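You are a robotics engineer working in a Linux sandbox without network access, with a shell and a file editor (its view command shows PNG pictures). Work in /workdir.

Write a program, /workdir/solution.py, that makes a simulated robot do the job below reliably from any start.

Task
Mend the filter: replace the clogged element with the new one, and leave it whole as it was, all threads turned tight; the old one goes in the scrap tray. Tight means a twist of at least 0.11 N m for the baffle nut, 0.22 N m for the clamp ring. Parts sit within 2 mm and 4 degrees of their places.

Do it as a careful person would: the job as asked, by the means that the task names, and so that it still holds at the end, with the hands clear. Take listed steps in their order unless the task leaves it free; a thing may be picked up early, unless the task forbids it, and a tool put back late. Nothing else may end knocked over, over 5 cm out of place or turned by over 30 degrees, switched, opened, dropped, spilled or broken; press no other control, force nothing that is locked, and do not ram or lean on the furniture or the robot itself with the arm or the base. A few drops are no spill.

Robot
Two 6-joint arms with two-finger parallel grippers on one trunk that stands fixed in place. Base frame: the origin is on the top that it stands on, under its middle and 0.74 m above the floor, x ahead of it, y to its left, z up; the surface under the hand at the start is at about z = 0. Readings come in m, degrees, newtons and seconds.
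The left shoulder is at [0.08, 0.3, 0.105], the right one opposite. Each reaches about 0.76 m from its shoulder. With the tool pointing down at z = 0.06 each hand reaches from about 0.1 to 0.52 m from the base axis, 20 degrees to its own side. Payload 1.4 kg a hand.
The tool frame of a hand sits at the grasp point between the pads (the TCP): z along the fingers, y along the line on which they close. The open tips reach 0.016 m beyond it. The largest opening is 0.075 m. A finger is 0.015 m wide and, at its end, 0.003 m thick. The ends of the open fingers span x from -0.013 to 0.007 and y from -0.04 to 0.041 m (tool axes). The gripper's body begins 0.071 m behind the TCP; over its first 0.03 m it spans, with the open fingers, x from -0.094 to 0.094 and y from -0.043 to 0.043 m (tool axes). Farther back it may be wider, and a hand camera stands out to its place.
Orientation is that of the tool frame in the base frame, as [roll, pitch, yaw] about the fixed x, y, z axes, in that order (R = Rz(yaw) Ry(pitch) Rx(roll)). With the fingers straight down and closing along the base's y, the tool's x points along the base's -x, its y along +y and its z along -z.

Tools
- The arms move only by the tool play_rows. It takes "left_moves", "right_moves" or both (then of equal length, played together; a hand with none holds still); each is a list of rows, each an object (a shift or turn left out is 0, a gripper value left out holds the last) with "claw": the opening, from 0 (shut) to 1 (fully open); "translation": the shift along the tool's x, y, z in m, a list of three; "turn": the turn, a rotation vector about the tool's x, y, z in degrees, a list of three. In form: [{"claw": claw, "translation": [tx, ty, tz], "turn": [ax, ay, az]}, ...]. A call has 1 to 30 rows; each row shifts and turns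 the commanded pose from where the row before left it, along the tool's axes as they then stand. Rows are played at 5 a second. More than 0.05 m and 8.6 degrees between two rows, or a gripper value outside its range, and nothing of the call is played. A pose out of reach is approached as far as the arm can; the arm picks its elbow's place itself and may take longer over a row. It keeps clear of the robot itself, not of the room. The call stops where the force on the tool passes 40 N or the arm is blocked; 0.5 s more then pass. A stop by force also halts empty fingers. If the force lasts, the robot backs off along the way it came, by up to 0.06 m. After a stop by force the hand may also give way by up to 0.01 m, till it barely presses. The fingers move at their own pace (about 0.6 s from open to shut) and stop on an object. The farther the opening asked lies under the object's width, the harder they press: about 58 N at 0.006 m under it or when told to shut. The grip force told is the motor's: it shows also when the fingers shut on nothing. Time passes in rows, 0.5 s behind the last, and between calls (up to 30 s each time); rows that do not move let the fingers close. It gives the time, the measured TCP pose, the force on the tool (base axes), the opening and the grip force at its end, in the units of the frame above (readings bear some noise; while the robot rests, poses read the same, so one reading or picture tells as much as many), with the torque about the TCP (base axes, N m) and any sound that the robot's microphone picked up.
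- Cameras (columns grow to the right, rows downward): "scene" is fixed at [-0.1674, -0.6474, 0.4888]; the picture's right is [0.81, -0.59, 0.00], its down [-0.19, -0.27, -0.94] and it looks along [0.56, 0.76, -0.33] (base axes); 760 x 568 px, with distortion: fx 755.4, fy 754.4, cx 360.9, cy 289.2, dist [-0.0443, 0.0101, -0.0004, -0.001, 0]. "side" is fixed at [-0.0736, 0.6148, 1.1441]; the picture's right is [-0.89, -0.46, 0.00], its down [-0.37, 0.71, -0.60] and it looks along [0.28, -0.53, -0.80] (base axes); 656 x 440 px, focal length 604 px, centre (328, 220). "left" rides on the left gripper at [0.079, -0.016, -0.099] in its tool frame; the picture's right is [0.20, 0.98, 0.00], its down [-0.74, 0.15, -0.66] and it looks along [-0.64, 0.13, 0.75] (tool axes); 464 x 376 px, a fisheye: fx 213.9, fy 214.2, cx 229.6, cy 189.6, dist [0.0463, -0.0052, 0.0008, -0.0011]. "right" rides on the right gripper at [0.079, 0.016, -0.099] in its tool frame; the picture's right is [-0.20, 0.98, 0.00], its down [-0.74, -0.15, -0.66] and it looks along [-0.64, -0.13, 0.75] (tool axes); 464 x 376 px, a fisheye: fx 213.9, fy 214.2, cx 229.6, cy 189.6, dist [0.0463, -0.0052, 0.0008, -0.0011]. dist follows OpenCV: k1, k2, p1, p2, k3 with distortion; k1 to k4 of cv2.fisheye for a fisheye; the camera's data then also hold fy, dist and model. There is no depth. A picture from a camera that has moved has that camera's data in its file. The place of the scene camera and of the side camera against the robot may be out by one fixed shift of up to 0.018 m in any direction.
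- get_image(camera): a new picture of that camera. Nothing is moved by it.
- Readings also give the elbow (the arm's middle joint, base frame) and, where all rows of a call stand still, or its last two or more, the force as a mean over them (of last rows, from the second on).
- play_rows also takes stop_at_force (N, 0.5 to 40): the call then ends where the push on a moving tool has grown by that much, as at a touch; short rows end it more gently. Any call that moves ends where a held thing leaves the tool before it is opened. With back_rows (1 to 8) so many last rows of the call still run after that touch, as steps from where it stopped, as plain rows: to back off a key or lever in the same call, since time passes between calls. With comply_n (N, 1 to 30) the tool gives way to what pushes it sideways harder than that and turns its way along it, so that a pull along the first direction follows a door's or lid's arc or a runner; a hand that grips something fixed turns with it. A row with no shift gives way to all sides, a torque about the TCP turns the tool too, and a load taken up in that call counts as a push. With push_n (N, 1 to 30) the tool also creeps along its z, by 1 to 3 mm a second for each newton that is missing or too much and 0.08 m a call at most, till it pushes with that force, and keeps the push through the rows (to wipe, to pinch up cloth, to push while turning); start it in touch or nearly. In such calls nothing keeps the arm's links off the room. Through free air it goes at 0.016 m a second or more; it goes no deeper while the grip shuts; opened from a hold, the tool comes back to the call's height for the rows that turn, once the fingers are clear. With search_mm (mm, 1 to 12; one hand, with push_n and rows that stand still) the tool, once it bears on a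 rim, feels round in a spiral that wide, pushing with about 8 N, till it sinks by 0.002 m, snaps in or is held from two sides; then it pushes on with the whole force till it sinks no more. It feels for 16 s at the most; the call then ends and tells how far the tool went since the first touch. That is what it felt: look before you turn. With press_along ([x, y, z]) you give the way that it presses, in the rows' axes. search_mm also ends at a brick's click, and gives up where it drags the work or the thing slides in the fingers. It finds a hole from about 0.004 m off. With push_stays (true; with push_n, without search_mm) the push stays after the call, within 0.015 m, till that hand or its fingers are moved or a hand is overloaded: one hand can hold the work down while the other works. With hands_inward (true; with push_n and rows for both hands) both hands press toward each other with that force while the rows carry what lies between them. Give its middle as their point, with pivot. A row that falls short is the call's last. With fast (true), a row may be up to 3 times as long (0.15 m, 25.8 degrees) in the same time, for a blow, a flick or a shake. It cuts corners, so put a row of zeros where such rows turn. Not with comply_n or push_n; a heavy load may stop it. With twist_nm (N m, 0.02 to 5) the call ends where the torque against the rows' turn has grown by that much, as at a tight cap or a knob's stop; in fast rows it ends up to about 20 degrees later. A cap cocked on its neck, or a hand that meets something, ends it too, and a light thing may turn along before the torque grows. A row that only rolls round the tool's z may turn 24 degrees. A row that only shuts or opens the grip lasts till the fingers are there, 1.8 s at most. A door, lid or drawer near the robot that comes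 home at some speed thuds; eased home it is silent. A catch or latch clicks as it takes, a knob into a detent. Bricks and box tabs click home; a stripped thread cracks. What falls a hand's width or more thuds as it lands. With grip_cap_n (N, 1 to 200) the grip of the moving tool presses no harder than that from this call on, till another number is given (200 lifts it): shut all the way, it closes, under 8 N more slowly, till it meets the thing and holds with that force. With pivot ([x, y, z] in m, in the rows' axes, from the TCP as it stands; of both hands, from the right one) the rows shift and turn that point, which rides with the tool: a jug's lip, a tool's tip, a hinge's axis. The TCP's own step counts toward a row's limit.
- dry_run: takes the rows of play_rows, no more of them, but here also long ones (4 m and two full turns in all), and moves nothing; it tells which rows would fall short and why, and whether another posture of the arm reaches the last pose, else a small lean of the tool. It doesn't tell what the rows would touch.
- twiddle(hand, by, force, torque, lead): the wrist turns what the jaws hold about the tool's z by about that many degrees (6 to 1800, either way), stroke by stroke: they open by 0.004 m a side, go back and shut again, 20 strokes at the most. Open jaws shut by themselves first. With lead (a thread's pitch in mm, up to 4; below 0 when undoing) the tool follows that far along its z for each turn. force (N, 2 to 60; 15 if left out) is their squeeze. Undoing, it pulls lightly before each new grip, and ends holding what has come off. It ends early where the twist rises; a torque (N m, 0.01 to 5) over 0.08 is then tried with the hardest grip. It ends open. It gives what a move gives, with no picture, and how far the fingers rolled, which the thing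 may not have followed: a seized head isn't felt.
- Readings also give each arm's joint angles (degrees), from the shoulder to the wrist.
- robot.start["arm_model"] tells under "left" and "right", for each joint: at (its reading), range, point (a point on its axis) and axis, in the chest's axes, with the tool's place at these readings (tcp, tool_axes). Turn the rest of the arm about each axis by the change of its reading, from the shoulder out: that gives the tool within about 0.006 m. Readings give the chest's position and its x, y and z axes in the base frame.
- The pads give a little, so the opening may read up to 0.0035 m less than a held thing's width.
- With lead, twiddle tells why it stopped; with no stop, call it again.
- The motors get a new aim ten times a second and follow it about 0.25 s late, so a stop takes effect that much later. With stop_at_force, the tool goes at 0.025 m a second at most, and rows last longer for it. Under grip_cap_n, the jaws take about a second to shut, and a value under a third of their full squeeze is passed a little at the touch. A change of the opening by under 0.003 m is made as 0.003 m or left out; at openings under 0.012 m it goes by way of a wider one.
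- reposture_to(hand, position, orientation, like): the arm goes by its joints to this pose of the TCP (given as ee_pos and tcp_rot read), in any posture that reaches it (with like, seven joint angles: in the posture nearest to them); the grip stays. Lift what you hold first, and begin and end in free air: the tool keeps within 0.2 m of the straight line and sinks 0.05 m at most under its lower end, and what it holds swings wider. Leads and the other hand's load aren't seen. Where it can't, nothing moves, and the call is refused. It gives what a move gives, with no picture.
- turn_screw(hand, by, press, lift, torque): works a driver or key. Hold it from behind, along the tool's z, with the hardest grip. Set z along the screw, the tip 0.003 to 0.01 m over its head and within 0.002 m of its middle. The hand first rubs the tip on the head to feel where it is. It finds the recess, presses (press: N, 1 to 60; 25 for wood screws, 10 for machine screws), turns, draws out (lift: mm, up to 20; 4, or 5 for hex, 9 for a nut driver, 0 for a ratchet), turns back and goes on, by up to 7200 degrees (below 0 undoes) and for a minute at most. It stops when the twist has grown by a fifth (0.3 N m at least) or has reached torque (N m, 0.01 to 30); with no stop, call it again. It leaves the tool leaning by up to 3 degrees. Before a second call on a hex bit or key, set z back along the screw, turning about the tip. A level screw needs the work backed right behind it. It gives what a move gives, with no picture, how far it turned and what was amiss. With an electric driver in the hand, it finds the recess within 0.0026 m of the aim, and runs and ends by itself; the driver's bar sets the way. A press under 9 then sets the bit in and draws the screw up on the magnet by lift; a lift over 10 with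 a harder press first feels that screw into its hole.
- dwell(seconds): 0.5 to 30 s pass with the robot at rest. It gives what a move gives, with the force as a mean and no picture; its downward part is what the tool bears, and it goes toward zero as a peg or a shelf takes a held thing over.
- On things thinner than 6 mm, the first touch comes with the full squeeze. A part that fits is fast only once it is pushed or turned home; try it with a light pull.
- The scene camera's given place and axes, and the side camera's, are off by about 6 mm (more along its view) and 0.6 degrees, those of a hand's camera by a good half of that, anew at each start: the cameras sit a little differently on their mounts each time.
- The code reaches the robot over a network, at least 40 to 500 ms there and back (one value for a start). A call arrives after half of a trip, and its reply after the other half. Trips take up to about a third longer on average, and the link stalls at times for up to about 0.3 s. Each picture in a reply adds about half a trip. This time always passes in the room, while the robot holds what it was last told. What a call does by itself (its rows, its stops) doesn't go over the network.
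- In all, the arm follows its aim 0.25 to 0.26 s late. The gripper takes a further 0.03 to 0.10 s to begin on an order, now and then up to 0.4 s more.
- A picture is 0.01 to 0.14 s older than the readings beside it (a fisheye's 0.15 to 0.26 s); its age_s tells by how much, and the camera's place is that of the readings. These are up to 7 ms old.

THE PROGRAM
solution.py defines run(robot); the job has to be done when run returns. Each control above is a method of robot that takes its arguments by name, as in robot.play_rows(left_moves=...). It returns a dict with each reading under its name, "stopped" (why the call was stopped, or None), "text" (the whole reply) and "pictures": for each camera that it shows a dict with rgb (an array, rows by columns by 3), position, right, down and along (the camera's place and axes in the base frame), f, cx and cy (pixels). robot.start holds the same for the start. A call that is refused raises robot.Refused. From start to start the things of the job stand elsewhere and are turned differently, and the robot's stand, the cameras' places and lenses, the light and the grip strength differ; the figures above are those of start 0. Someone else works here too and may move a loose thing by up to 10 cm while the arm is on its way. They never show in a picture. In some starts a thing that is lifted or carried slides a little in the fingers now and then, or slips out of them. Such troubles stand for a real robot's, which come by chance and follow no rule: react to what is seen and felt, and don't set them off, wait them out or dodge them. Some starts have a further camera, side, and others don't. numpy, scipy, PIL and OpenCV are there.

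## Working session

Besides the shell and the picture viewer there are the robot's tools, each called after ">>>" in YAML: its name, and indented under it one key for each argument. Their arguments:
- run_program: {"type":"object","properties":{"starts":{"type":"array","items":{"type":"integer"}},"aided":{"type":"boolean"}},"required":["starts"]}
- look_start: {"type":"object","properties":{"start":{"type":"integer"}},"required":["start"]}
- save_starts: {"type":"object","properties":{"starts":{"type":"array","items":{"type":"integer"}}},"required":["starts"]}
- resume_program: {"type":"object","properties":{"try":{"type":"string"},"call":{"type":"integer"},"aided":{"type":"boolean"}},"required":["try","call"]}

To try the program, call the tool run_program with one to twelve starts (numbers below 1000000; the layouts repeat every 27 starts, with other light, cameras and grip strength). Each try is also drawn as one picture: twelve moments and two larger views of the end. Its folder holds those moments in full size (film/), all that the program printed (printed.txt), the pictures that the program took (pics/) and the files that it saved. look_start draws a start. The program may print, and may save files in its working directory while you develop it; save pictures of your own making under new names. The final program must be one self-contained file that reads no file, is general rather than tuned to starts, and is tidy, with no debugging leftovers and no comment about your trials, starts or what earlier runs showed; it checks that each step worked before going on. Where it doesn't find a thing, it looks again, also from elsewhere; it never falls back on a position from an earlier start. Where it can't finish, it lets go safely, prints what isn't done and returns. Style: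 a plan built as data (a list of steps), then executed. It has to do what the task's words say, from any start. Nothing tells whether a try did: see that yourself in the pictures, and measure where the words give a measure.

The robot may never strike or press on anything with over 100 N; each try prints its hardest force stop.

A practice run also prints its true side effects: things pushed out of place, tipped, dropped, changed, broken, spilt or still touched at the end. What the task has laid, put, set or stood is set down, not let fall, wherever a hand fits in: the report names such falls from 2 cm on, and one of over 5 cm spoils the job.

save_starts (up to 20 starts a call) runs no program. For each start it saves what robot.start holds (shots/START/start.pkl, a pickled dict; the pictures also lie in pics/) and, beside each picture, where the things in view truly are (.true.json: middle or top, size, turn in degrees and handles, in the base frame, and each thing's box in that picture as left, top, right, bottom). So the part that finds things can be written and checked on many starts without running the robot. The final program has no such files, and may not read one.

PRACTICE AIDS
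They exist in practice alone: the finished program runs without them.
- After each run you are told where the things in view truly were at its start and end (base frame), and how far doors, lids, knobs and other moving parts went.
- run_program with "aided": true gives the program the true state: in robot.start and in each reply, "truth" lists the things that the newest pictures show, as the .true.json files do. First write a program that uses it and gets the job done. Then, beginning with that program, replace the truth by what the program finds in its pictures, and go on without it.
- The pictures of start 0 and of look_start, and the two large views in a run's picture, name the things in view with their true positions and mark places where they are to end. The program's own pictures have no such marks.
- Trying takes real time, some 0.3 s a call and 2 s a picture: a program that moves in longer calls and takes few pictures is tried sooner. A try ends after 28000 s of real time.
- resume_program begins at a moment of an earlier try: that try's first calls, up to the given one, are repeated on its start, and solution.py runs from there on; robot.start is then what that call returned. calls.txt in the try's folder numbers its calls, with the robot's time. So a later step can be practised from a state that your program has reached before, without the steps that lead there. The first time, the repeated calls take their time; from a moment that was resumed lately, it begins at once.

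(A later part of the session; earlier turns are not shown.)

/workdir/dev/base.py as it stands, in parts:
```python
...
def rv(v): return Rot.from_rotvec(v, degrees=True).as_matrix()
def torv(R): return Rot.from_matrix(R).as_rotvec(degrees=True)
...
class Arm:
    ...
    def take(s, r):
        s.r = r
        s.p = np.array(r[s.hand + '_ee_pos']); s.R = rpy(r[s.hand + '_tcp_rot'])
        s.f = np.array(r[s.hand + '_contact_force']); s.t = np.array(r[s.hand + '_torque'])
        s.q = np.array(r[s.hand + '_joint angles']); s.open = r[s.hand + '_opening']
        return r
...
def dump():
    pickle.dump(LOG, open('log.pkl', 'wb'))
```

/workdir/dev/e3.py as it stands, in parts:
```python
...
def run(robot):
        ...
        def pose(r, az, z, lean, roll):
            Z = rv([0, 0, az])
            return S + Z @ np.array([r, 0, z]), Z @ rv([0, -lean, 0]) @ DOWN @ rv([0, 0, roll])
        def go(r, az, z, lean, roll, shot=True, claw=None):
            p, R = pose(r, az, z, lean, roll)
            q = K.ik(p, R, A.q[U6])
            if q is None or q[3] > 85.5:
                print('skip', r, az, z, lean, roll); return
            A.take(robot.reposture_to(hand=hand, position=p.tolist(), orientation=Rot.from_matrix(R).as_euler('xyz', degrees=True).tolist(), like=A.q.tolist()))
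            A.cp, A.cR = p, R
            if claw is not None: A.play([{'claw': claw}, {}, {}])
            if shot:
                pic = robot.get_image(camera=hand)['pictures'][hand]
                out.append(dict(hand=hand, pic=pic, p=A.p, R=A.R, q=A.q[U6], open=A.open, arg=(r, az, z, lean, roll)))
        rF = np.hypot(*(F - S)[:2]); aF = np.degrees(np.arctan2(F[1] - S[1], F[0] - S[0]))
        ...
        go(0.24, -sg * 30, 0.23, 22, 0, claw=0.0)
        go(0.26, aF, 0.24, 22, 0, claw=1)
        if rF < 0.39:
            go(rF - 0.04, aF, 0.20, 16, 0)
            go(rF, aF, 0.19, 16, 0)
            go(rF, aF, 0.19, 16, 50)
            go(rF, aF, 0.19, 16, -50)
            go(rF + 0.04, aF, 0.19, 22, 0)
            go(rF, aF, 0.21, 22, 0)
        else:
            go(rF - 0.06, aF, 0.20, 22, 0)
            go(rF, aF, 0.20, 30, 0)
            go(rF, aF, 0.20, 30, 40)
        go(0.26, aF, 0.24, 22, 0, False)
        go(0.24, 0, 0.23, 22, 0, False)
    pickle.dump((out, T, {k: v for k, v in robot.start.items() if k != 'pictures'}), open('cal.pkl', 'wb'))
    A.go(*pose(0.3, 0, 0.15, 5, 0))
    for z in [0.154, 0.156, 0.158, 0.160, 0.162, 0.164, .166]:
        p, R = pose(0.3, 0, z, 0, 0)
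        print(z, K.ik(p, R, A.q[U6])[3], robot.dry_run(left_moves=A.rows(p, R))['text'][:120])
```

>>> run_program:
  starts: [0,2,4,13]
  aided: true

```text
start 0: the program ran to its end; ended at 36 s after 50 calls; force stops 0; side effects: none; picture: runs/005_start0/film.png
truly, at the start (base frame, m): new element middle [0.388, -0.193, 0.018], turned 177.0 degrees; filter bowl middle [0.26, -0.05, 0.098], turned -90.0 degrees; baffle nut middle [0.26, -0.05, 0.098], turned -90.0 degrees; clamp ring middle [0.26, -0.05, 0.057], turned -90.0 degrees; clogged element middle [0.26, -0.05, 0.072], turned -90.0 degrees; scrap top [0.177, 0.148, 0.004], turned -95.0 degrees; scrap tray middle [0.177, 0.148, 0.015], turned -95.0 degrees; filter leaflet middle [0.589, -0.05, 0.234], turned -90.0 degrees
truly, at the end (base frame, m): new element middle [0.388, -0.193, 0.018], turned 177.0 degrees; filter bowl middle [0.26, -0.05, 0.098], turned -90.0 degrees; baffle nut middle [0.26, -0.05, 0.098], turned -90.0 degrees; clamp ring middle [0.26, -0.05, 0.057], turned -90.0 degrees; clogged element middle [0.26, -0.05, 0.072], turned -90.0 degrees; scrap top [0.177, 0.148, 0.004], turned -95.0 degrees; scrap tray middle [0.177, 0.148, 0.015], turned -95.0 degrees; filter leaflet middle [0.589, -0.05, 0.234], turned -90.0 degrees
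go left t=35.5 cmd=[360. 300. 150.] err=[-6.   2.  -2.8] rot=[0.4 1.2 0.1] f=[-1.5 -0.6 -2. ] tq=[ 0.01  0.08 -0.04] q=[-0.1 11.1  0.  86.8 78.3 90.4  0. ] o=0.075 
0.154 84.41837207239095 every row is in reach
0.156 84.89843083807854 every row is in reach
0.158 85.38045022710536 every row is in reach
0.16 85.86449879139346 every row is in reach
0.162 86.35064702628316 every row is in reach
0.164 86.8389674580488 every row is in reach
0.166 87.3295347354718 every row is in reach

start 2: the program ran to its end; ended at 42 s after 56 calls; force stops 0; side effects: none; picture: runs/005_start2/film.png
truly, at the start (base frame, m): new element middle [0.128, 0.024, 0.018], turned -143.0 degrees; filter bowl middle [0.26, 0.0, 0.098], turned -90.0 degrees; baffle nut middle [0.26, 0.0, 0.098], turned -90.0 degrees; clamp ring middle [0.26, 0.0, 0.057], turned -90.0 degrees; clogged element middle [0.26, 0.0, 0.072], turned -90.0 degrees; scrap top [0.241, 0.21, 0.004], turned -63.0 degrees; scrap tray middle [0.241, 0.21, 0.015], turned -63.0 degrees; filter leaflet middle [0.589, 0.0, 0.234], turned -90.0 degrees
truly, at the end (base frame, m): new element middle [0.128, 0.024, 0.018], turned -143.0 degrees; filter bowl middle [0.26, 0.0, 0.098], turned -90.0 degrees; baffle nut middle [0.26, 0.0, 0.098], turned -90.0 degrees; clamp ring middle [0.26, 0.0, 0.057], turned -90.0 degrees; clogged element middle [0.26, 0.0, 0.072], turned -90.0 degrees; scrap top [0.241, 0.21, 0.004], turned -63.0 degrees; scrap tray middle [0.241, 0.21, 0.015], turned -63.0 degrees; filter leaflet middle [0.589, 0.0, 0.234], turned -90.0 degrees
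go left t=40.6 cmd=[360. 300. 150.] err=[-5.9 -1.3 -3.5] rot=[0.2 0.9 0. ] f=[-1.3  0.  -1.6] tq=[-0.01  0.1  -0.01] q=[ 0.3 10.9  0.  87.2 77.9 90.2  0.3] o=0.075 
0.154 84.4095207788288 every row is in reach
0.156 84.88965377857127 every row is in reach
0.158 85.37174526011347 every row is in reach
0.16 85.85586327848814 every row is in reach
0.162 86.34207781055282 every row is in reach
0.164 86.83046084109104 every row is in reach
0.166 87.32108645288693 every row is in reach

start 4: the program ran to its end; ended at 36 s after 50 calls; force stops 0; side effects: none; picture: runs/005_start4/film.png
truly, at the start (base frame, m): new element middle [0.375, 0.122, 0.018], turned 174.0 degrees; filter bowl middle [0.26, 0.05, 0.098], turned -90.0 degrees; baffle nut middle [0.26, 0.05, 0.098], turned -90.0 degrees; clamp ring middle [0.26, 0.05, 0.057], turned -90.0 degrees; clogged element middle [0.26, 0.05, 0.072], turned -90.0 degrees; scrap top [0.311, 0.309, 0.004], turned -101.0 degrees; scrap tray middle [0.311, 0.309, 0.015], turned -101.0 degrees; filter leaflet middle [0.589, 0.05, 0.234], turned -90.0 degrees
truly, at the end (base frame, m): new element middle [0.375, 0.122, 0.018], turned 174.0 degrees; filter bowl middle [0.26, 0.05, 0.098], turned -90.0 degrees; baffle nut middle [0.26, 0.05, 0.098], turned -90.0 degrees; clamp ring middle [0.26, 0.05, 0.057], turned -90.0 degrees; clogged element middle [0.26, 0.05, 0.072], turned -90.0 degrees; scrap top [0.311, 0.309, 0.004], turned -101.0 degrees; scrap tray middle [0.311, 0.309, 0.015], turned -101.0 degrees; filter leaflet middle [0.589, 0.05, 0.234], turned -90.0 degrees
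go left t=35.0 cmd=[360. 300. 150.] err=[-7.4 -0.4 -4.4] rot=[0.1 1.1 0.3] f=[-1.7  0.  -2.2] tq=[0.02 0.05 0.  ] q=[ 0.1 10.7  0.  87.6 77.8 90.1  0.4] o=0.0749 
0.154 84.48552149086194 every row is in reach
0.156 84.9657599463686 every row is in reach
0.158 85.44796025425578 every row is in reach
0.16 85.93219006444157 every row is in reach
0.162 86.41851893132724 every row is in reach
0.164 86.90701839863615 every row is in reach
0.166 87.397762088152 every row is in reach

start 13: the program ran to its end; ended at 46 s after 56 calls; force stops 0; side effects: none; picture: runs/005_start13/film.png
truly, at the start (base frame, m): new element middle [0.052, -0.063, 0.018], turned -100.0 degrees; filter bowl middle [0.16, 0.0, 0.098], turned -90.0 degrees; baffle nut middle [0.16, 0.0, 0.098], turned -90.0 degrees; clamp ring middle [0.16, 0.0, 0.057], turned -90.0 degrees; clogged element middle [0.16, 0.0, 0.072], turned -90.0 degrees; scrap top [0.26, 0.214, 0.004], turned -94.0 degrees; scrap tray middle [0.26, 0.214, 0.015], turned -94.0 degrees; filter leaflet middle [0.489, 0.0, 0.234], turned -90.0 degrees
truly, at the end (base frame, m): new element middle [0.052, -0.063, 0.018], turned -100.0 degrees; filter bowl middle [0.16, 0.0, 0.098], turned -90.0 degrees; baffle nut middle [0.16, 0.0, 0.098], turned -90.0 degrees; clamp ring middle [0.16, 0.0, 0.057], turned -90.0 degrees; clogged element middle [0.16, 0.0, 0.072], turned -90.0 degrees; scrap top [0.26, 0.214, 0.004], turned -94.0 degrees; scrap tray middle [0.26, 0.214, 0.015], turned -94.0 degrees; filter leaflet middle [0.489, 0.0, 0.234], turned -90.0 degrees
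go left t=44.2 cmd=[360. 300. 150.] err=[-8.7  0.7 -4. ] rot=[0.2 1.8 0.5] f=[-1.3  0.3 -2.2] tq=[0.03 0.05 0.06] q=[ 0.  11.1  0.  87.2 78.6 90.2  0.5] o=0.0749 
0.154 84.41236106531865 every row is in reach
0.156 84.89234806520129 every row is in reach
0.158 85.37428880622561 every row is in reach
0.16 85.85825073956018 every row is in reach
0.162 86.34430321338442 every row is in reach
0.164 86.83251755744446 every row is in reach
0.166 87.32296717149185 every row is in reach
```

```bash
cd /workdir; cat > dev/mont.py <<'EOF'
import numpy as np, cv2
def mont(ims, n, path, s=1.0):
    ims=[cv2.resize(i,None,fx=s,fy=s,interpolation=cv2.INTER_CUBIC if s>1 else cv2.INTER_AREA) for i in ims]
    h=max(i.shape[0] for i in ims); w=max(i.shape[1] for i in ims)
    ims=[np.pad(i if i.ndim==3 else np.dstack([i]*3),((0,h-i.shape[0]),(0,w-i.shape[1]),(0,0))) for i in ims]
    while len(ims)%n: ims.append(np.zeros_like(ims[0]))
    cv2.imwrite(path,np.vstack([np.hstack(ims[i:i+n]) for i in range(0,len(ims),n)])[...,::-1])
EOF
python3 -c "
import pickle,sys; sys.path.insert(0,'dev')
from mont import *
o=pickle.load(open('runs/005_start2/cal.pkl','rb'))[0]
o2=pickle.load(open('runs/005_start13/cal.pkl','rb'))[0]
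mont([x['pic']['rgb'] for x in o[:9]+o[11:14]+o2[2:6]],4,'v/a.png',0.9)
"
```

```text
(no output)
```

View /workdir/v/a.png

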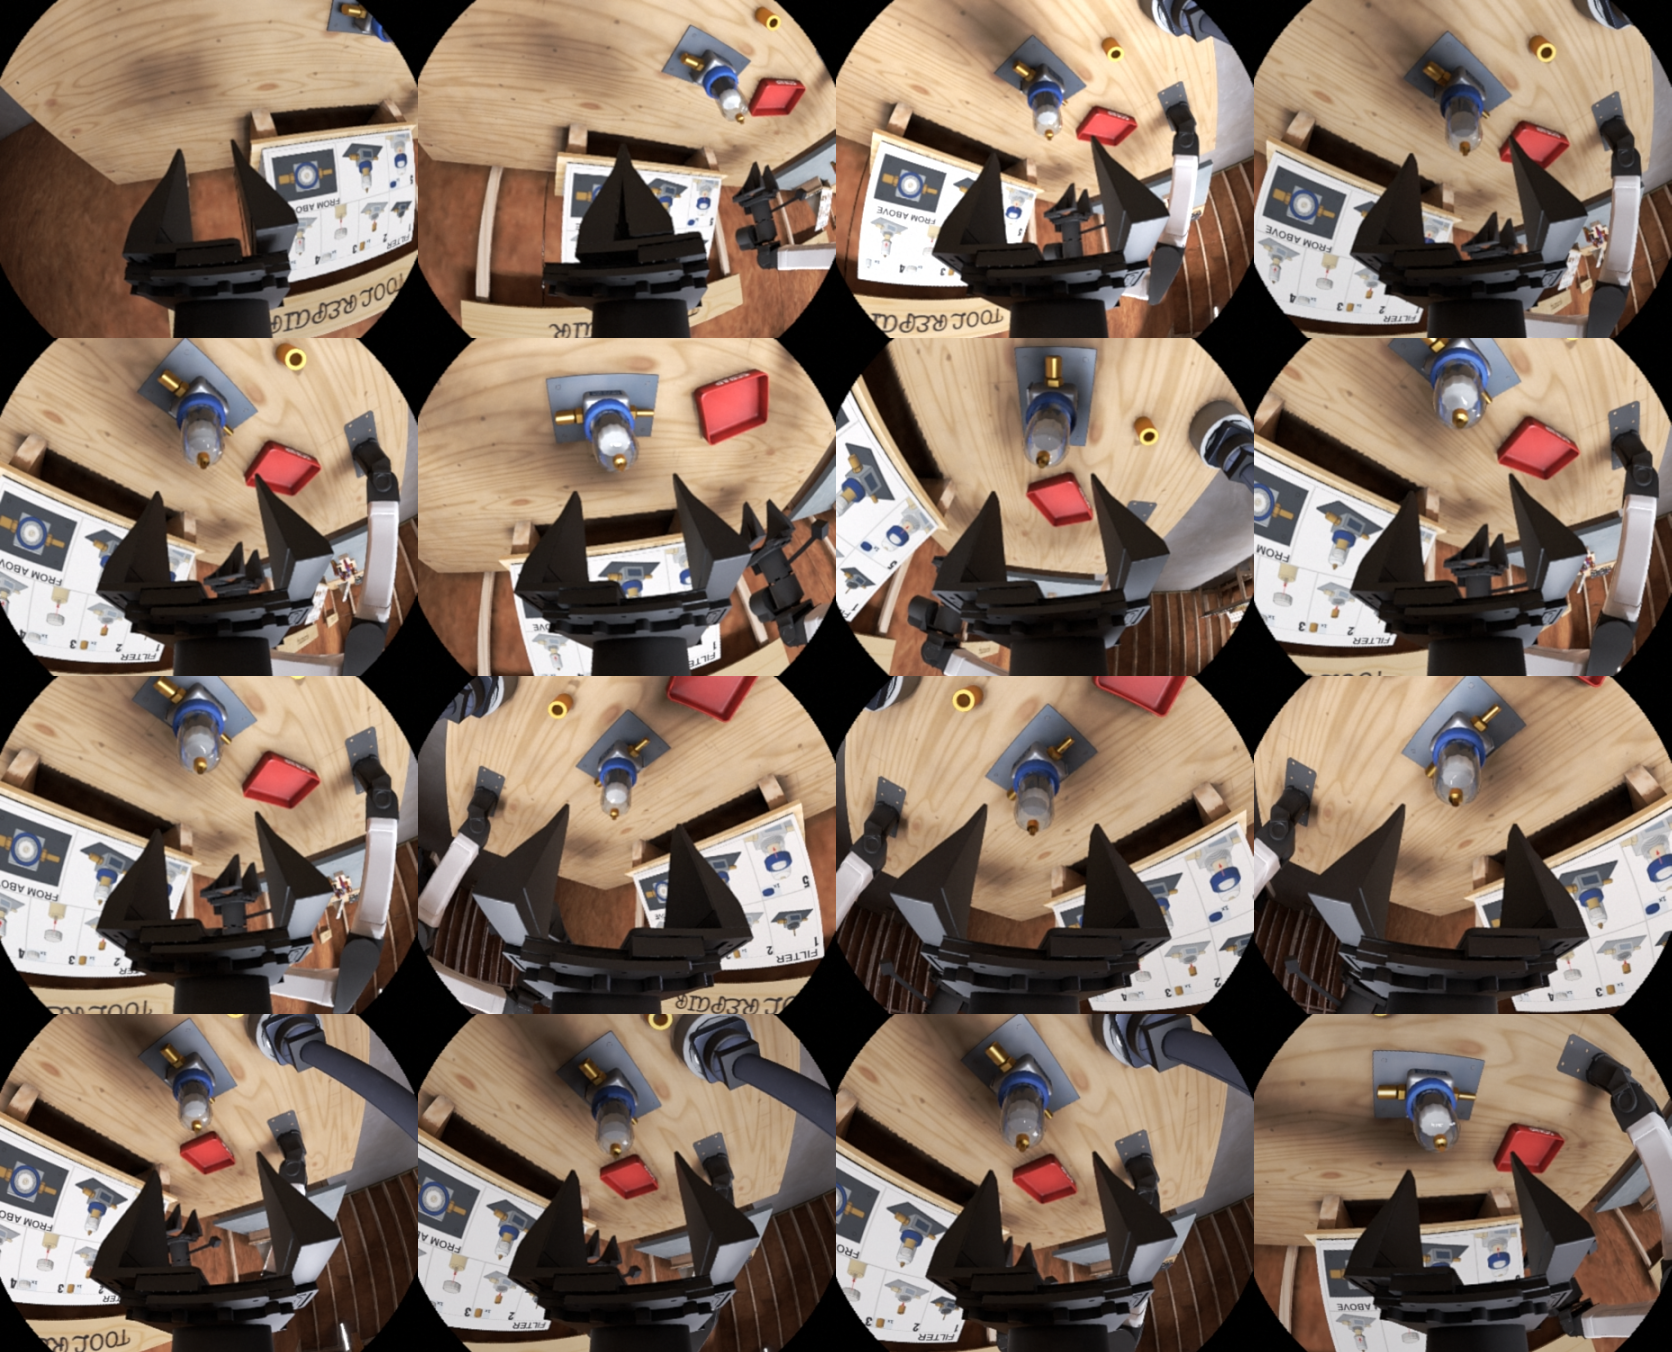

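```bash
cd /workdir; cat > dev/vis.py <<'EOF'
class View:
    def __init__(s, pic):
        s.rgb = np.ascontiguousarray(pic['rgb']); s.f = np.array([pic['f'], pic.get('fy', pic['f'])]); s.c = np.array([pic['cx'], pic['cy']])
        s.k = np.array(pic.get('dist', np.zeros(5))); s.fish = pic.get('model') == 'fisheye'
        s.t = np.array(pic['position'], float)
        s.R = Rot.from_matrix(np.array([pic['right'], pic['down'], pic['along']]).T).as_matrix()
        s.t0, s.R0 = s.t.copy(), s.R.copy()
    def lens(s, C):
        if s.fish:
            r = np.hypot(C[..., 0], C[..., 1]) + 1e-12; a = np.arctan2(r, C[..., 2]); b = a * a
            g = a * (1 + b * (s.k[0] + b * (s.k[1] + b * (s.k[2] + b * s.k[3])))) / r
            return C[..., :2] * g[..., None] * s.f + s.c
        x, y = C[..., 0] / C[..., 2], C[..., 1] / C[..., 2]; b = x * x + y * y
        g = 1 + b * (s.k[0] + b * (s.k[1] + b * s.k[4]))
        return np.stack([x * g + 2 * s.k[2] * x * y + s.k[3] * (b + 2 * x * x), y * g + s.k[2] * (b + 2 * y * y) + 2 * s.k[3] * x * y], -1) * s.f + s.c
    def px(s, P): return s.lens((np.asarray(P) - s.t) @ s.R)
    def rays(s, uv):
        m = (np.asarray(uv, float) - s.c) / s.f
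        if not s.fish:
            x = m.copy()
            for _ in range(8): x += m - (s.lens(np.concatenate([x, np.ones_like(x[..., :1])], -1)) - s.c) / s.f
            d = np.concatenate([x, np.ones_like(x[..., :1])], -1); return d / np.linalg.norm(d, axis=-1, keepdims=True)
        d = np.linalg.norm(m, axis=-1) + 1e-12; a = d.copy()
        for _ in range(8):
            b = a * a; a = d / (1 + b * (s.k[0] + b * (s.k[1] + b * (s.k[2] + b * s.k[3]))))
        return np.concatenate([m * (np.sin(a) / d)[..., None], np.cos(a)[..., None]], -1)
    def hit(s, uv, z=0.):
        d = s.rays(uv) @ s.R.T
        return s.t + d * ((z - s.t[2]) / d[..., 2])[..., None]
    def ortho(s, img, c, half, res, z=0.):
        g = np.arange(-half, half + 1e-9, res); X, Y = np.meshgrid(g + c[0], g + c[1])
        uv = s.px(np.stack([X, Y, X * 0 + z], -1)).astype(np.float32)
        return cv2.remap(img, uv[..., 0], uv[..., 1], cv2.INTER_LINEAR)
EOF
cat > dev/ba.py <<'EOF'
exec(open('/workdir/dev/base.py').read()); exec(open('/workdir/dev/kin.py').read()); exec(open('/workdir/dev/vis.py').read())
import sys; sys.path.insert(0,'/workdir/dev')
from mont import *
from scipy.optimize import least_squares
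np.set_printoptions(linewidth=200,precision=2,suppress=True)
def woodmask(v):
    hsv=cv2.cvtColor(cv2.GaussianBlur(v.rgb,(0,0),1),cv2.COLOR_RGB2HSV)
    m=(hsv[...,0]>=7)&(hsv[...,0]<=26)&(hsv[...,1]>35)&(hsv[...,1]<175)&(hsv[...,2]>60)
    return cv2.erode(m.astype(np.uint8),np.ones((3,3),np.uint8))
def hp(v):
    g=np.log(v.rgb.astype(np.float32).sum(2)+20); m=woodmask(v).astype(np.float32)
    lo=cv2.GaussianBlur(g*m,(0,0),5)/(cv2.GaussianBlur(m,(0,0),5)+1e-3)
    return cv2.GaussianBlur((g-lo)*m,(0,0),.6),m
def pair(a,b,c,half,res,rad,P=16,thr=.6):
    A=a.ortho(a.hp,c,half,res);B=b.ortho(b.hp,c,half,res);ma=a.ortho(a.m,c,half,res);mb=b.ortho(b.m,c,half,res)
    out=[];n=A.shape[0]
    for y in range(P+rad,n-P-rad,P):
        for x in range(P+rad,n-P-rad,P):
            X=np.array([c[0]-half+x*res,c[1]-half+y*res,0])
            if X[0]>c[0]+.18 or max(np.linalg.norm((X-v.t)[:2])/v.t[2] for v in(a,b))>1.25: continue
            if ma[y-P:y+P+1,x-P:x+P+1].mean()<.97 or mb[y-P:y+P+1,x-P:x+P+1].mean()<.9: continue
            S=cv2.matchTemplate(B[y-P-rad:y+P+rad+1,x-P-rad:x+P+rad+1],A[y-P:y+P+1,x-P:x+P+1],cv2.TM_CCOEFF_NORMED)
            j,i=np.unravel_index(S.argmax(),S.shape)
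            if S[j,i]<thr or min(i,j)<1 or max(i,j)>2*rad-1: continue
            g=np.array([S[j,i+1]-S[j,i-1],S[j+1,i]-S[j-1,i]])/2
            xy=(S[j+1,i+1]+S[j-1,i-1]-S[j+1,i-1]-S[j-1,i+1])/4
            H=-np.array([[S[j,i+1]+S[j,i-1]-2*S[j,i],xy],[xy,S[j+1,i]+S[j-1,i]-2*S[j,i]]])
            w,V=np.linalg.eigh(H)
            if w[0]<1e-3: continue
            d=np.clip(np.linalg.solve(H,g),-1,1)+[i-rad,j-rad]
            W=(V*np.sqrt(w/max(1-S[j,i],.05))).T/res
            out.append((a.rays(a.px(X)),b.rays(b.px(X+np.r_[d*res,0])),W))
    return out
def solve(V,M,scale,wp):
    n=len(V);I=np.array([m[0] for m in M]);J=np.array([m[1] for m in M]);ra=np.array([m[2] for m in M]);rb=np.array([m[3] for m in M]);W=np.array([m[4] for m in M])
    for it in range(10):
        R=np.array([v.R for v in V]);t=np.array([v.t for v in V])
        def hit(I,r):
            d=np.einsum('nij,nj->ni',R[I],r);s=-t[I,2]/d[:,2];X=t[I]+d*s[:,None]
            Pj=np.zeros((len(d),2,3));Pj[:,0,0]=Pj[:,1,1]=1;Pj[:,:,2]=-d[:,:2]/d[:,2:]
            u=d*s[:,None];Sk=np.stack([np.cross(e,u) for e in np.eye(3)],-1)
            return X[:,:2],np.concatenate([Pj,Pj@Sk],2)
        Xa,Ja=hit(I,ra);Xb,Jb=hit(J,rb)
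        e=np.einsum('nij,nj->ni',W,Xa-Xb);w=1/(1+(e**2).sum(1)/scale**2)
        G=np.zeros((len(e),2,n,6));k=np.arange(len(e));G[k,:,I]=W@Ja;G[k,:,J]=-W@Jb
        G=G.reshape(-1,6*n);ww=np.repeat(w,2)
        H=G.T@(G*ww[:,None]);g=G.T@(ww*e.ravel())
        pw=np.tile([1/.01**2]*3+[1/.06**2]*3,n)*wp
        pe=np.concatenate([np.r_[v.t-v.t0,np.radians(torv(v.R@v.R0.T))] for v in V])
        # keep the mean height: image residuals on the table shrink with the scale
        hz=np.tile([0,0,1.,0,0,0],n);H+=np.outer(hz,hz)*1e12
        d=-np.linalg.solve(H+np.diag(pw),g+pw*pe).reshape(n,6)
        for v,x in zip(V,d): v.t=v.t+x[:3];v.R=rv(np.degrees(x[3:]))@v.R
    return np.median(np.linalg.norm(e,axis=1)),(w>.5).mean(),len(e)
def ba(V,F):
    for v in V: v.hp,v.m=hp(v)
    for res,rad,sc,wp in [(.002,14,2,1),(.0015,8,1,.3),(.001,5,.4,.05),(.001,3,.3,.01)]:
        M=[(i,j)+m for i in range(len(V)) for j in range(i) for m in pair(V[i],V[j],F,.33,res,rad)]
        print(solve(V,M,sc,wp))
if __name__=='__main__':
    for run in sys.argv[1:]:
        o,T,st=pickle.load(open(run+'/cal.pkl','rb'));F=np.array(T['clamp ring']['centre'])
        V=[View(x['pic']) for x in o]
        for v in V:
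            hsv=cv2.cvtColor(v.rgb,cv2.COLOR_RGB2HSV)
        ba(V,F)
        pickle.dump([(v.t,v.R) for v in V],open(run+'/ba.pkl','wb'))
        for v,x in zip(V,o): print(x['hand'],np.round(x['arg'],2),(v.t-v.t0)*1e3,torv(v.R@v.R0.T))
        mont([v.ortho(v.rgb,F,.2,.001) for v in V],6,'/workdir/v/a.png',.7)
EOF
time python3 dev/ba.py runs/005_start2
```

```text
(np.float64(0.2469639768284133), np.float64(0.9859829059829059), 2925)
(np.float64(0.19189632147999802), np.float64(0.9767937485200094), 8446)
(np.float64(0.26570491969628723), np.float64(0.7351288995887251), 19938)
(np.float64(0.24498722569124304), np.float64(0.6278113000548546), 18230)
right [ 0.24  0.    0.23 22.    0.  ] [-7.52  3.79  1.96] [ 0.17 -1.22  2.53]
right [ 0.24 30.    0.23 22.    0.  ] [-6.43 -3.25  2.54] [ 0.36 -0.96  2.35]
right [ 0.26 56.31  0.24 22.    0.  ] [-4.24 -6.67  2.71] [ 0.27 -0.88  2.44]
right [ 0.32 56.31  0.2  16.    0.  ] [-6.52 -6.57  4.11] [ 0.04 -0.63  2.56]
right [ 0.36 56.31  0.19 16.    0.  ] [-6.96 -5.42  5.46] [ 0.4  -0.86  2.55]
right [ 0.36 56.31  0.19 16.   50.  ] [-9.99 -7.89  1.15] [-1.2  -1.61  6.01]
right [  0.36  56.31   0.19  16.   -50.  ] [-8.22 -3.29  2.63] [ 0.81  0.75 -1.34]
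right [ 0.4  56.31  0.19 22.    0.  ] [-0.72 -8.88  3.29] [-0.7  -1.94  5.76]
right [ 0.36 56.31  0.21 22.    0.  ] [-5.37 -2.33 -0.39] [-0.54 -0.55  2.63]
left [ 0.24  0.    0.23 22.    0.  ] [-1.34 11.86  3.14] [ 1.16  1.52 -2.36]
left [  0.24 -30.     0.23  22.     0.  ] [3.9  6.9  1.11] [ 2.4   0.58 -2.  ]
left [  0.26 -56.31   0.24  22.     0.  ] [ 7.28  0.58 -0.73] [ 3.07 -0.63 -1.91]
left [  0.32 -56.31   0.2   16.     0.  ] [ 9.19  2.56 -3.07] [ 3.28  0.2  -2.14]
left [  0.36 -56.31   0.19  16.     0.  ] [ 9.91  3.6  -1.66] [ 2.89 -0.12 -2.15]
left [  0.36 -56.31   0.19  16.    50.  ] [-0.85 -5.04 -5.49] [3.05 1.14 1.86]
left [  0.36 -56.31   0.19  16.   -50.  ] [10.03 20.23 -8.41] [ 3.66 -0.87 -7.08]
left [  0.4  -56.31   0.19  22.     0.  ] [ 5.01 -0.47 -2.07] [2.51 0.96 1.98]
left [  0.36 -56.31   0.21  22.     0.  ] [12.84  0.29 -6.29] [ 3.98  0.05 -1.89]
real	1m20.734s
user	1m9.800s
sys	0m13.931s
```

View /workdir/v/a.png

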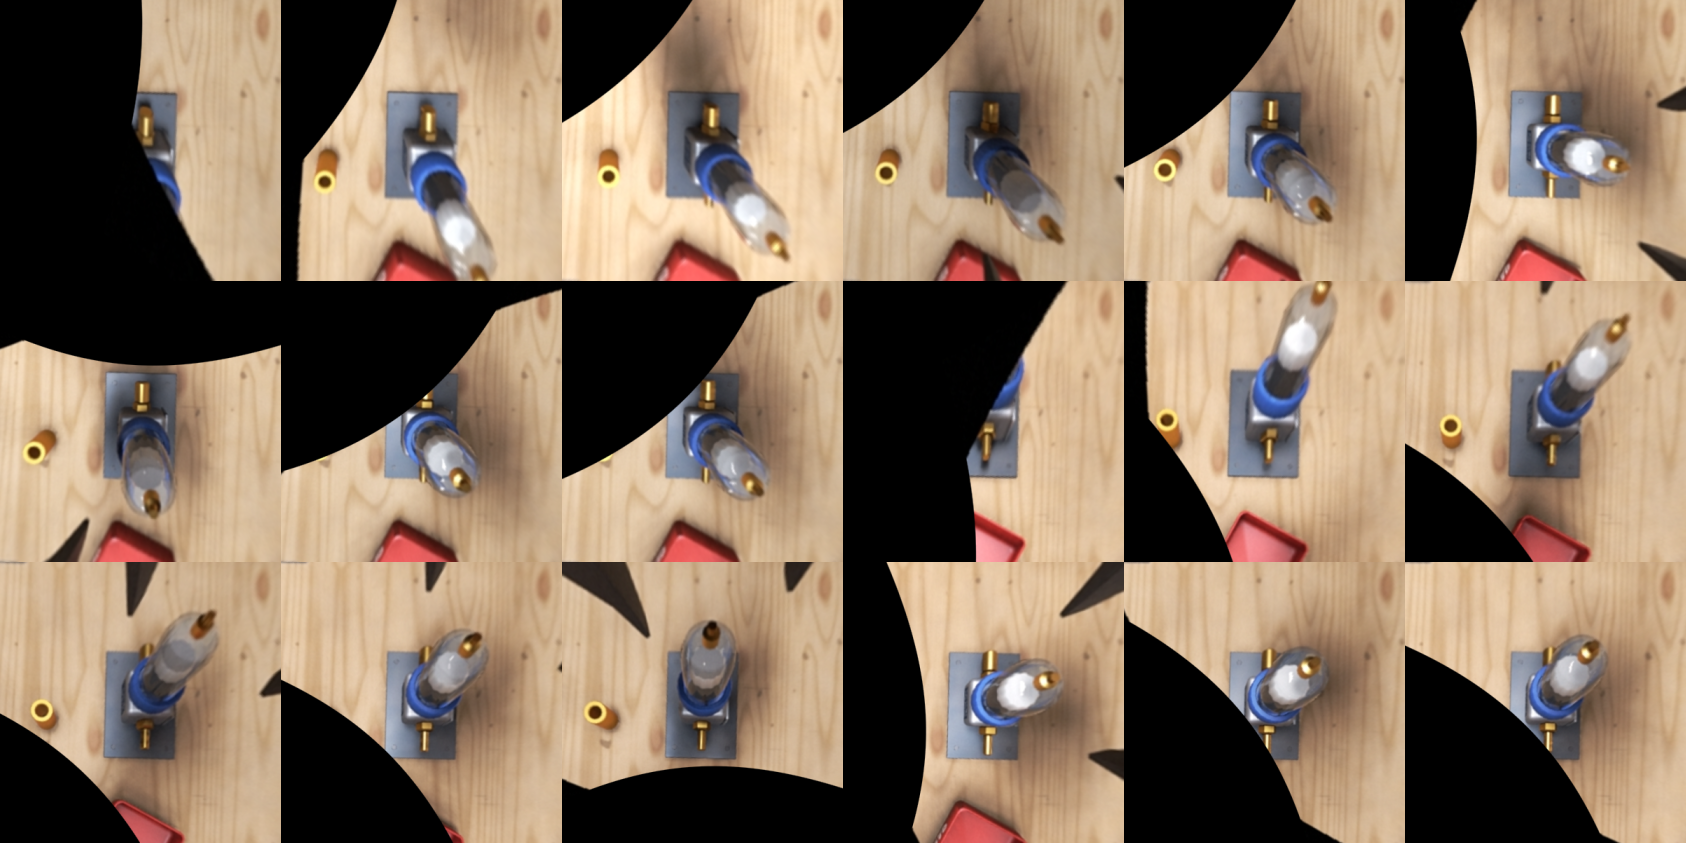

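```bash
cd /workdir; python3 - <<'EOF'
s=open('dev/e3.py').read()
s=s.replace("            if shot:\n","            if shot:\n                A.take(robot.dwell(seconds=0.6))\n")
s=s.replace("""            go(rF, aF, 0.21, 22, 0)
""","""            go(rF, aF, 0.18, 14, 0, False)
            go(rF, aF, 0.15, 7, 0, False)
            go(rF, aF, 0.125, 2, 0)
            go(rF, aF, 0.125, 2, 60)
            go(rF, aF, 0.125, 2, 0)
            go(rF, aF, 0.125, 2, -60)
            go(rF, aF, 0.125, 2, 0)
            go(rF, aF, 0.10, 2, 0)
            go(rF, aF, 0.15, 7, 0, False)
            go(rF, aF, 0.21, 22, 0)
""")
s=s[:s.index("    A.go(*pose(0.3")]
open('dev/e3.py','w').write(s)
EOF
cat dev/base.py dev/kin.py dev/e3.py > solution.py
```

```text
(no output)
```

>>> run_program:
  starts: [0,2,4]
  aided: true

```text
start 0: the program ran to its end; ended at 71 s after 78 calls; force stops 0; side effects: none; picture: runs/006_start0/film.png
truly, at the start (base frame, m): new element middle [0.388, -0.193, 0.018], turned 177.0 degrees; filter bowl middle [0.26, -0.05, 0.098], turned -90.0 degrees; baffle nut middle [0.26, -0.05, 0.098], turned -90.0 degrees; clamp ring middle [0.26, -0.05, 0.057], turned -90.0 degrees; clogged element middle [0.26, -0.05, 0.072], turned -90.0 degrees; scrap top [0.177, 0.148, 0.004], turned -95.0 degrees; scrap tray middle [0.177, 0.148, 0.015], turned -95.0 degrees; filter leaflet middle [0.589, -0.05, 0.234], turned -90.0 degrees
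truly, at the end (base frame, m): new element middle [0.388, -0.193, 0.018], turned 177.0 degrees; filter bowl middle [0.26, -0.05, 0.098], turned -90.0 degrees; baffle nut middle [0.26, -0.05, 0.098], turned -90.0 degrees; clamp ring middle [0.26, -0.05, 0.057], turned -90.0 degrees; clogged element middle [0.26, -0.05, 0.072], turned -90.0 degrees; scrap top [0.177, 0.148, 0.004], turned -95.0 degrees; scrap tray middle [0.177, 0.148, 0.015], turned -95.0 degrees; filter leaflet middle [0.589, -0.05, 0.234], turned -90.0 degrees

start 2: the program ran to its end; ended at 97 s after 108 calls; force stops 0; side effects: none; picture: runs/006_start2/film.png
truly, at the start (base frame, m): new element middle [0.128, 0.024, 0.018], turned -143.0 degrees; filter bowl middle [0.26, 0.0, 0.098], turned -90.0 degrees; baffle nut middle [0.26, 0.0, 0.098], turned -90.0 degrees; clamp ring middle [0.26, 0.0, 0.057], turned -90.0 degrees; clogged element middle [0.26, 0.0, 0.072], turned -90.0 degrees; scrap top [0.241, 0.21, 0.004], turned -63.0 degrees; scrap tray middle [0.241, 0.21, 0.015], turned -63.0 degrees; filter leaflet middle [0.589, 0.0, 0.234], turned -90.0 degrees
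truly, at the end (base frame, m): new element middle [0.128, 0.024, 0.018], turned -143.0 degrees; filter bowl middle [0.26, 0.0, 0.098], turned -90.0 degrees; baffle nut middle [0.26, 0.0, 0.098], turned -90.0 degrees; clamp ring middle [0.26, 0.0, 0.057], turned -90.0 degrees; clogged element middle [0.26, 0.0, 0.072], turned -90.0 degrees; scrap top [0.241, 0.21, 0.004], turned -63.0 degrees; scrap tray middle [0.241, 0.21, 0.015], turned -63.0 degrees; filter leaflet middle [0.589, 0.0, 0.234], turned -90.0 degrees

start 4: the program ran to its end; ended at 69 s after 78 calls; force stops 0; side effects: none; picture: runs/006_start4/film.png
truly, at the start (base frame, m): new element middle [0.375, 0.122, 0.018], turned 174.0 degrees; filter bowl middle [0.26, 0.05, 0.098], turned -90.0 degrees; baffle nut middle [0.26, 0.05, 0.098], turned -90.0 degrees; clamp ring middle [0.26, 0.05, 0.057], turned -90.0 degrees; clogged element middle [0.26, 0.05, 0.072], turned -90.0 degrees; scrap top [0.311, 0.309, 0.004], turned -101.0 degrees; scrap tray middle [0.311, 0.309, 0.015], turned -101.0 degrees; filter leaflet middle [0.589, 0.05, 0.234], turned -90.0 degrees
truly, at the end (base frame, m): new element middle [0.375, 0.122, 0.018], turned 174.0 degrees; filter bowl middle [0.26, 0.05, 0.098], turned -90.0 degrees; baffle nut middle [0.26, 0.05, 0.098], turned -90.0 degrees; clamp ring middle [0.26, 0.05, 0.057], turned -90.0 degrees; clogged element middle [0.26, 0.05, 0.072], turned -90.0 degrees; scrap top [0.311, 0.309, 0.004], turned -101.0 degrees; scrap tray middle [0.311, 0.309, 0.015], turned -101.0 degrees; filter leaflet middle [0.589, 0.05, 0.234], turned -90.0 degrees
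```

```bash
cd /workdir; sed -i 's/for j in range(i) for m/for j in range(i) if (i-j)%3==1 or i-j==2 for m/' dev/ba.py; time python3 dev/ba.py runs/006_start2
```

```text
(np.float64(0.1773583995506663), np.float64(0.9842342342342343), 3552)
(np.float64(0.1767735094397631), np.float64(0.9765838713207134), 9139)
(np.float64(0.24545375772718903), np.float64(0.7587428263988523), 22304)
(np.float64(0.22794164055040525), np.float64(0.6637955648615209), 21014)
right [ 0.24  0.    0.23 22.    0.  ] [-5.85  3.63  0.79] [ 0.23 -1.19  3.21]
right [ 0.24 30.    0.23 22.    0.  ] [-4.97 -3.84  1.82] [ 0.37 -0.93  3.03]
right [ 0.26 56.31  0.24 22.    0.  ] [-3.59 -7.72  1.75] [ 0.28 -0.86  3.14]
right [ 0.32 56.31  0.2  16.    0.  ] [-4.95 -5.45  3.17] [ 0.22 -0.7   3.17]
right [ 0.36 56.31  0.19 16.    0.  ] [-6.53 -4.55  3.18] [ 0.18 -0.69  3.2 ]
right [ 0.36 56.31  0.19 16.   50.  ] [-13.1   -1.99   3.29] [-0.13 -0.97  3.32]
right [  0.36  56.31   0.19  16.   -50.  ] [-0.26 -2.73  3.37] [ 0.28 -0.21  3.07]
right [ 0.4  56.31  0.19 22.    0.  ] [-8.21 -4.81  2.3 ] [ 0.04 -0.85  3.32]
right [ 0.36 56.31  0.12  2.    0.  ] [-6.06 -2.03  4.43] [ 0.31 -0.59  3.26]
right [ 0.36 56.31  0.12  2.   60.  ] [-12.44   1.79   5.  ] [-0.06 -0.64  3.34]
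right [ 0.36 56.31  0.12  2.    0.  ] [-5.03 -2.31  4.31] [ 0.34 -0.65  2.86]
right [  0.36  56.31   0.12   2.   -60.  ] [1.31 0.75 4.87] [ 0.3  -0.11  2.87]
right [ 0.36 56.31  0.12  2.    0.  ] [-5.69 -2.07  4.64] [ 0.36 -0.6   3.28]
right [ 0.36 56.31  0.1   2.    0.  ] [-5.54 -2.24  5.04] [ 0.26 -0.53  3.3 ]
right [ 0.36 56.31  0.21 22.    0.  ] [-6.7 -5.7  2.2] [ 0.13 -0.83  3.21]
left [ 0.24  0.    0.23 22.    0.  ] [-6.55 10.18  2.78] [ 1.12  1.55 -1.65]
left [  0.24 -30.     0.23  22.     0.  ] [-0.27  5.33  0.72] [ 2.43  0.64 -1.29]
left [  0.26 -56.31   0.24  22.     0.  ] [ 3.6  -1.42 -1.36] [ 3.15 -0.56 -1.26]
left [  0.32 -56.31   0.2   16.     0.  ] [ 6.23 -0.19 -2.45] [ 2.93 -0.07 -1.53]
left [  0.36 -56.31   0.19  16.     0.  ] [ 7.32  0.99 -2.62] [ 2.97 -0.09 -1.57]
left [  0.36 -56.31   0.19  16.    50.  ] [ 3.43 -6.21 -2.91] [ 3.08 -0.24 -1.4 ]
left [  0.36 -56.31   0.19  16.   -50.  ] [ 5.84  9.7  -7.93] [ 2.88  0.08 -1.75]
left [  0.4  -56.31   0.19  22.     0.  ] [ 9.35  3.15 -2.93] [ 3.13 -0.33 -1.3 ]
left [  0.36 -56.31   0.12   2.     0.  ] [10.4   2.18 -4.26] [ 2.22  0.48 -1.35]
left [  0.36 -56.31   0.12   2.    60.  ] [ 3.53 -5.39 -6.13] [ 2.48  0.49 -1.44]
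left [  0.36 -56.31   0.12   2.     0.  ] [ 9.8   1.27 -4.3 ] [ 2.23  0.47 -1.71]
left [  0.36 -56.31   0.12   2.   -60.  ] [ 5.89 12.35 -7.73] [ 2.05  0.87 -1.74]
left [  0.36 -56.31   0.12   2.     0.  ] [10.44  2.49 -4.49] [ 2.19  0.46 -1.34]
left [  0.36 -56.31   0.1    2.     0.  ] [10.58  3.08 -4.02] [ 2.34  0.61 -1.34]
left [  0.36 -56.31   0.21  22.     0.  ] [ 8.04  1.77 -2.54] [ 3.18 -0.45 -1.18]
real	1m34.279s
user	1m26.817s
sys	0m10.750s
```

```bash
cd /workdir
cat > /tmp/t.py <<'EOF'
__name__='x'
exec(open('/workdir/dev/ba.py').read())
run='runs/006_start2'
o,T,st=pickle.load(open(run+'/cal.pkl','rb'));F=np.array(T['clamp ring']['centre'])
V=[View(x['pic']) for x in o]
for v,(t,R) in zip(V,pickle.load(open(run+'/ba.pkl','rb'))): v.t,v.R=t,R
ims=[]
for i in [2,5,8,13,17,23]:
    v=V[i]; im=v.ortho(v.rgb,F,.09,.0004,0.003)
    for k in range(-8,9):
        x=int(round((k*.01+.09)/.0004)); cv2.line(im,(x,0),(x,6 if k%5 else 14),(255,0,0)); cv2.line(im,(0,x),(6 if k%5 else 14,x),(255,0,0))
    ims.append(im)
mont(ims,3,'v/a.png')
mont([V[i].rgb for i in [8,9,13,23,24,28]],3,'v/b.png',1.15)
EOF
python3 /tmp/t.py
```

```text
(no output)
```

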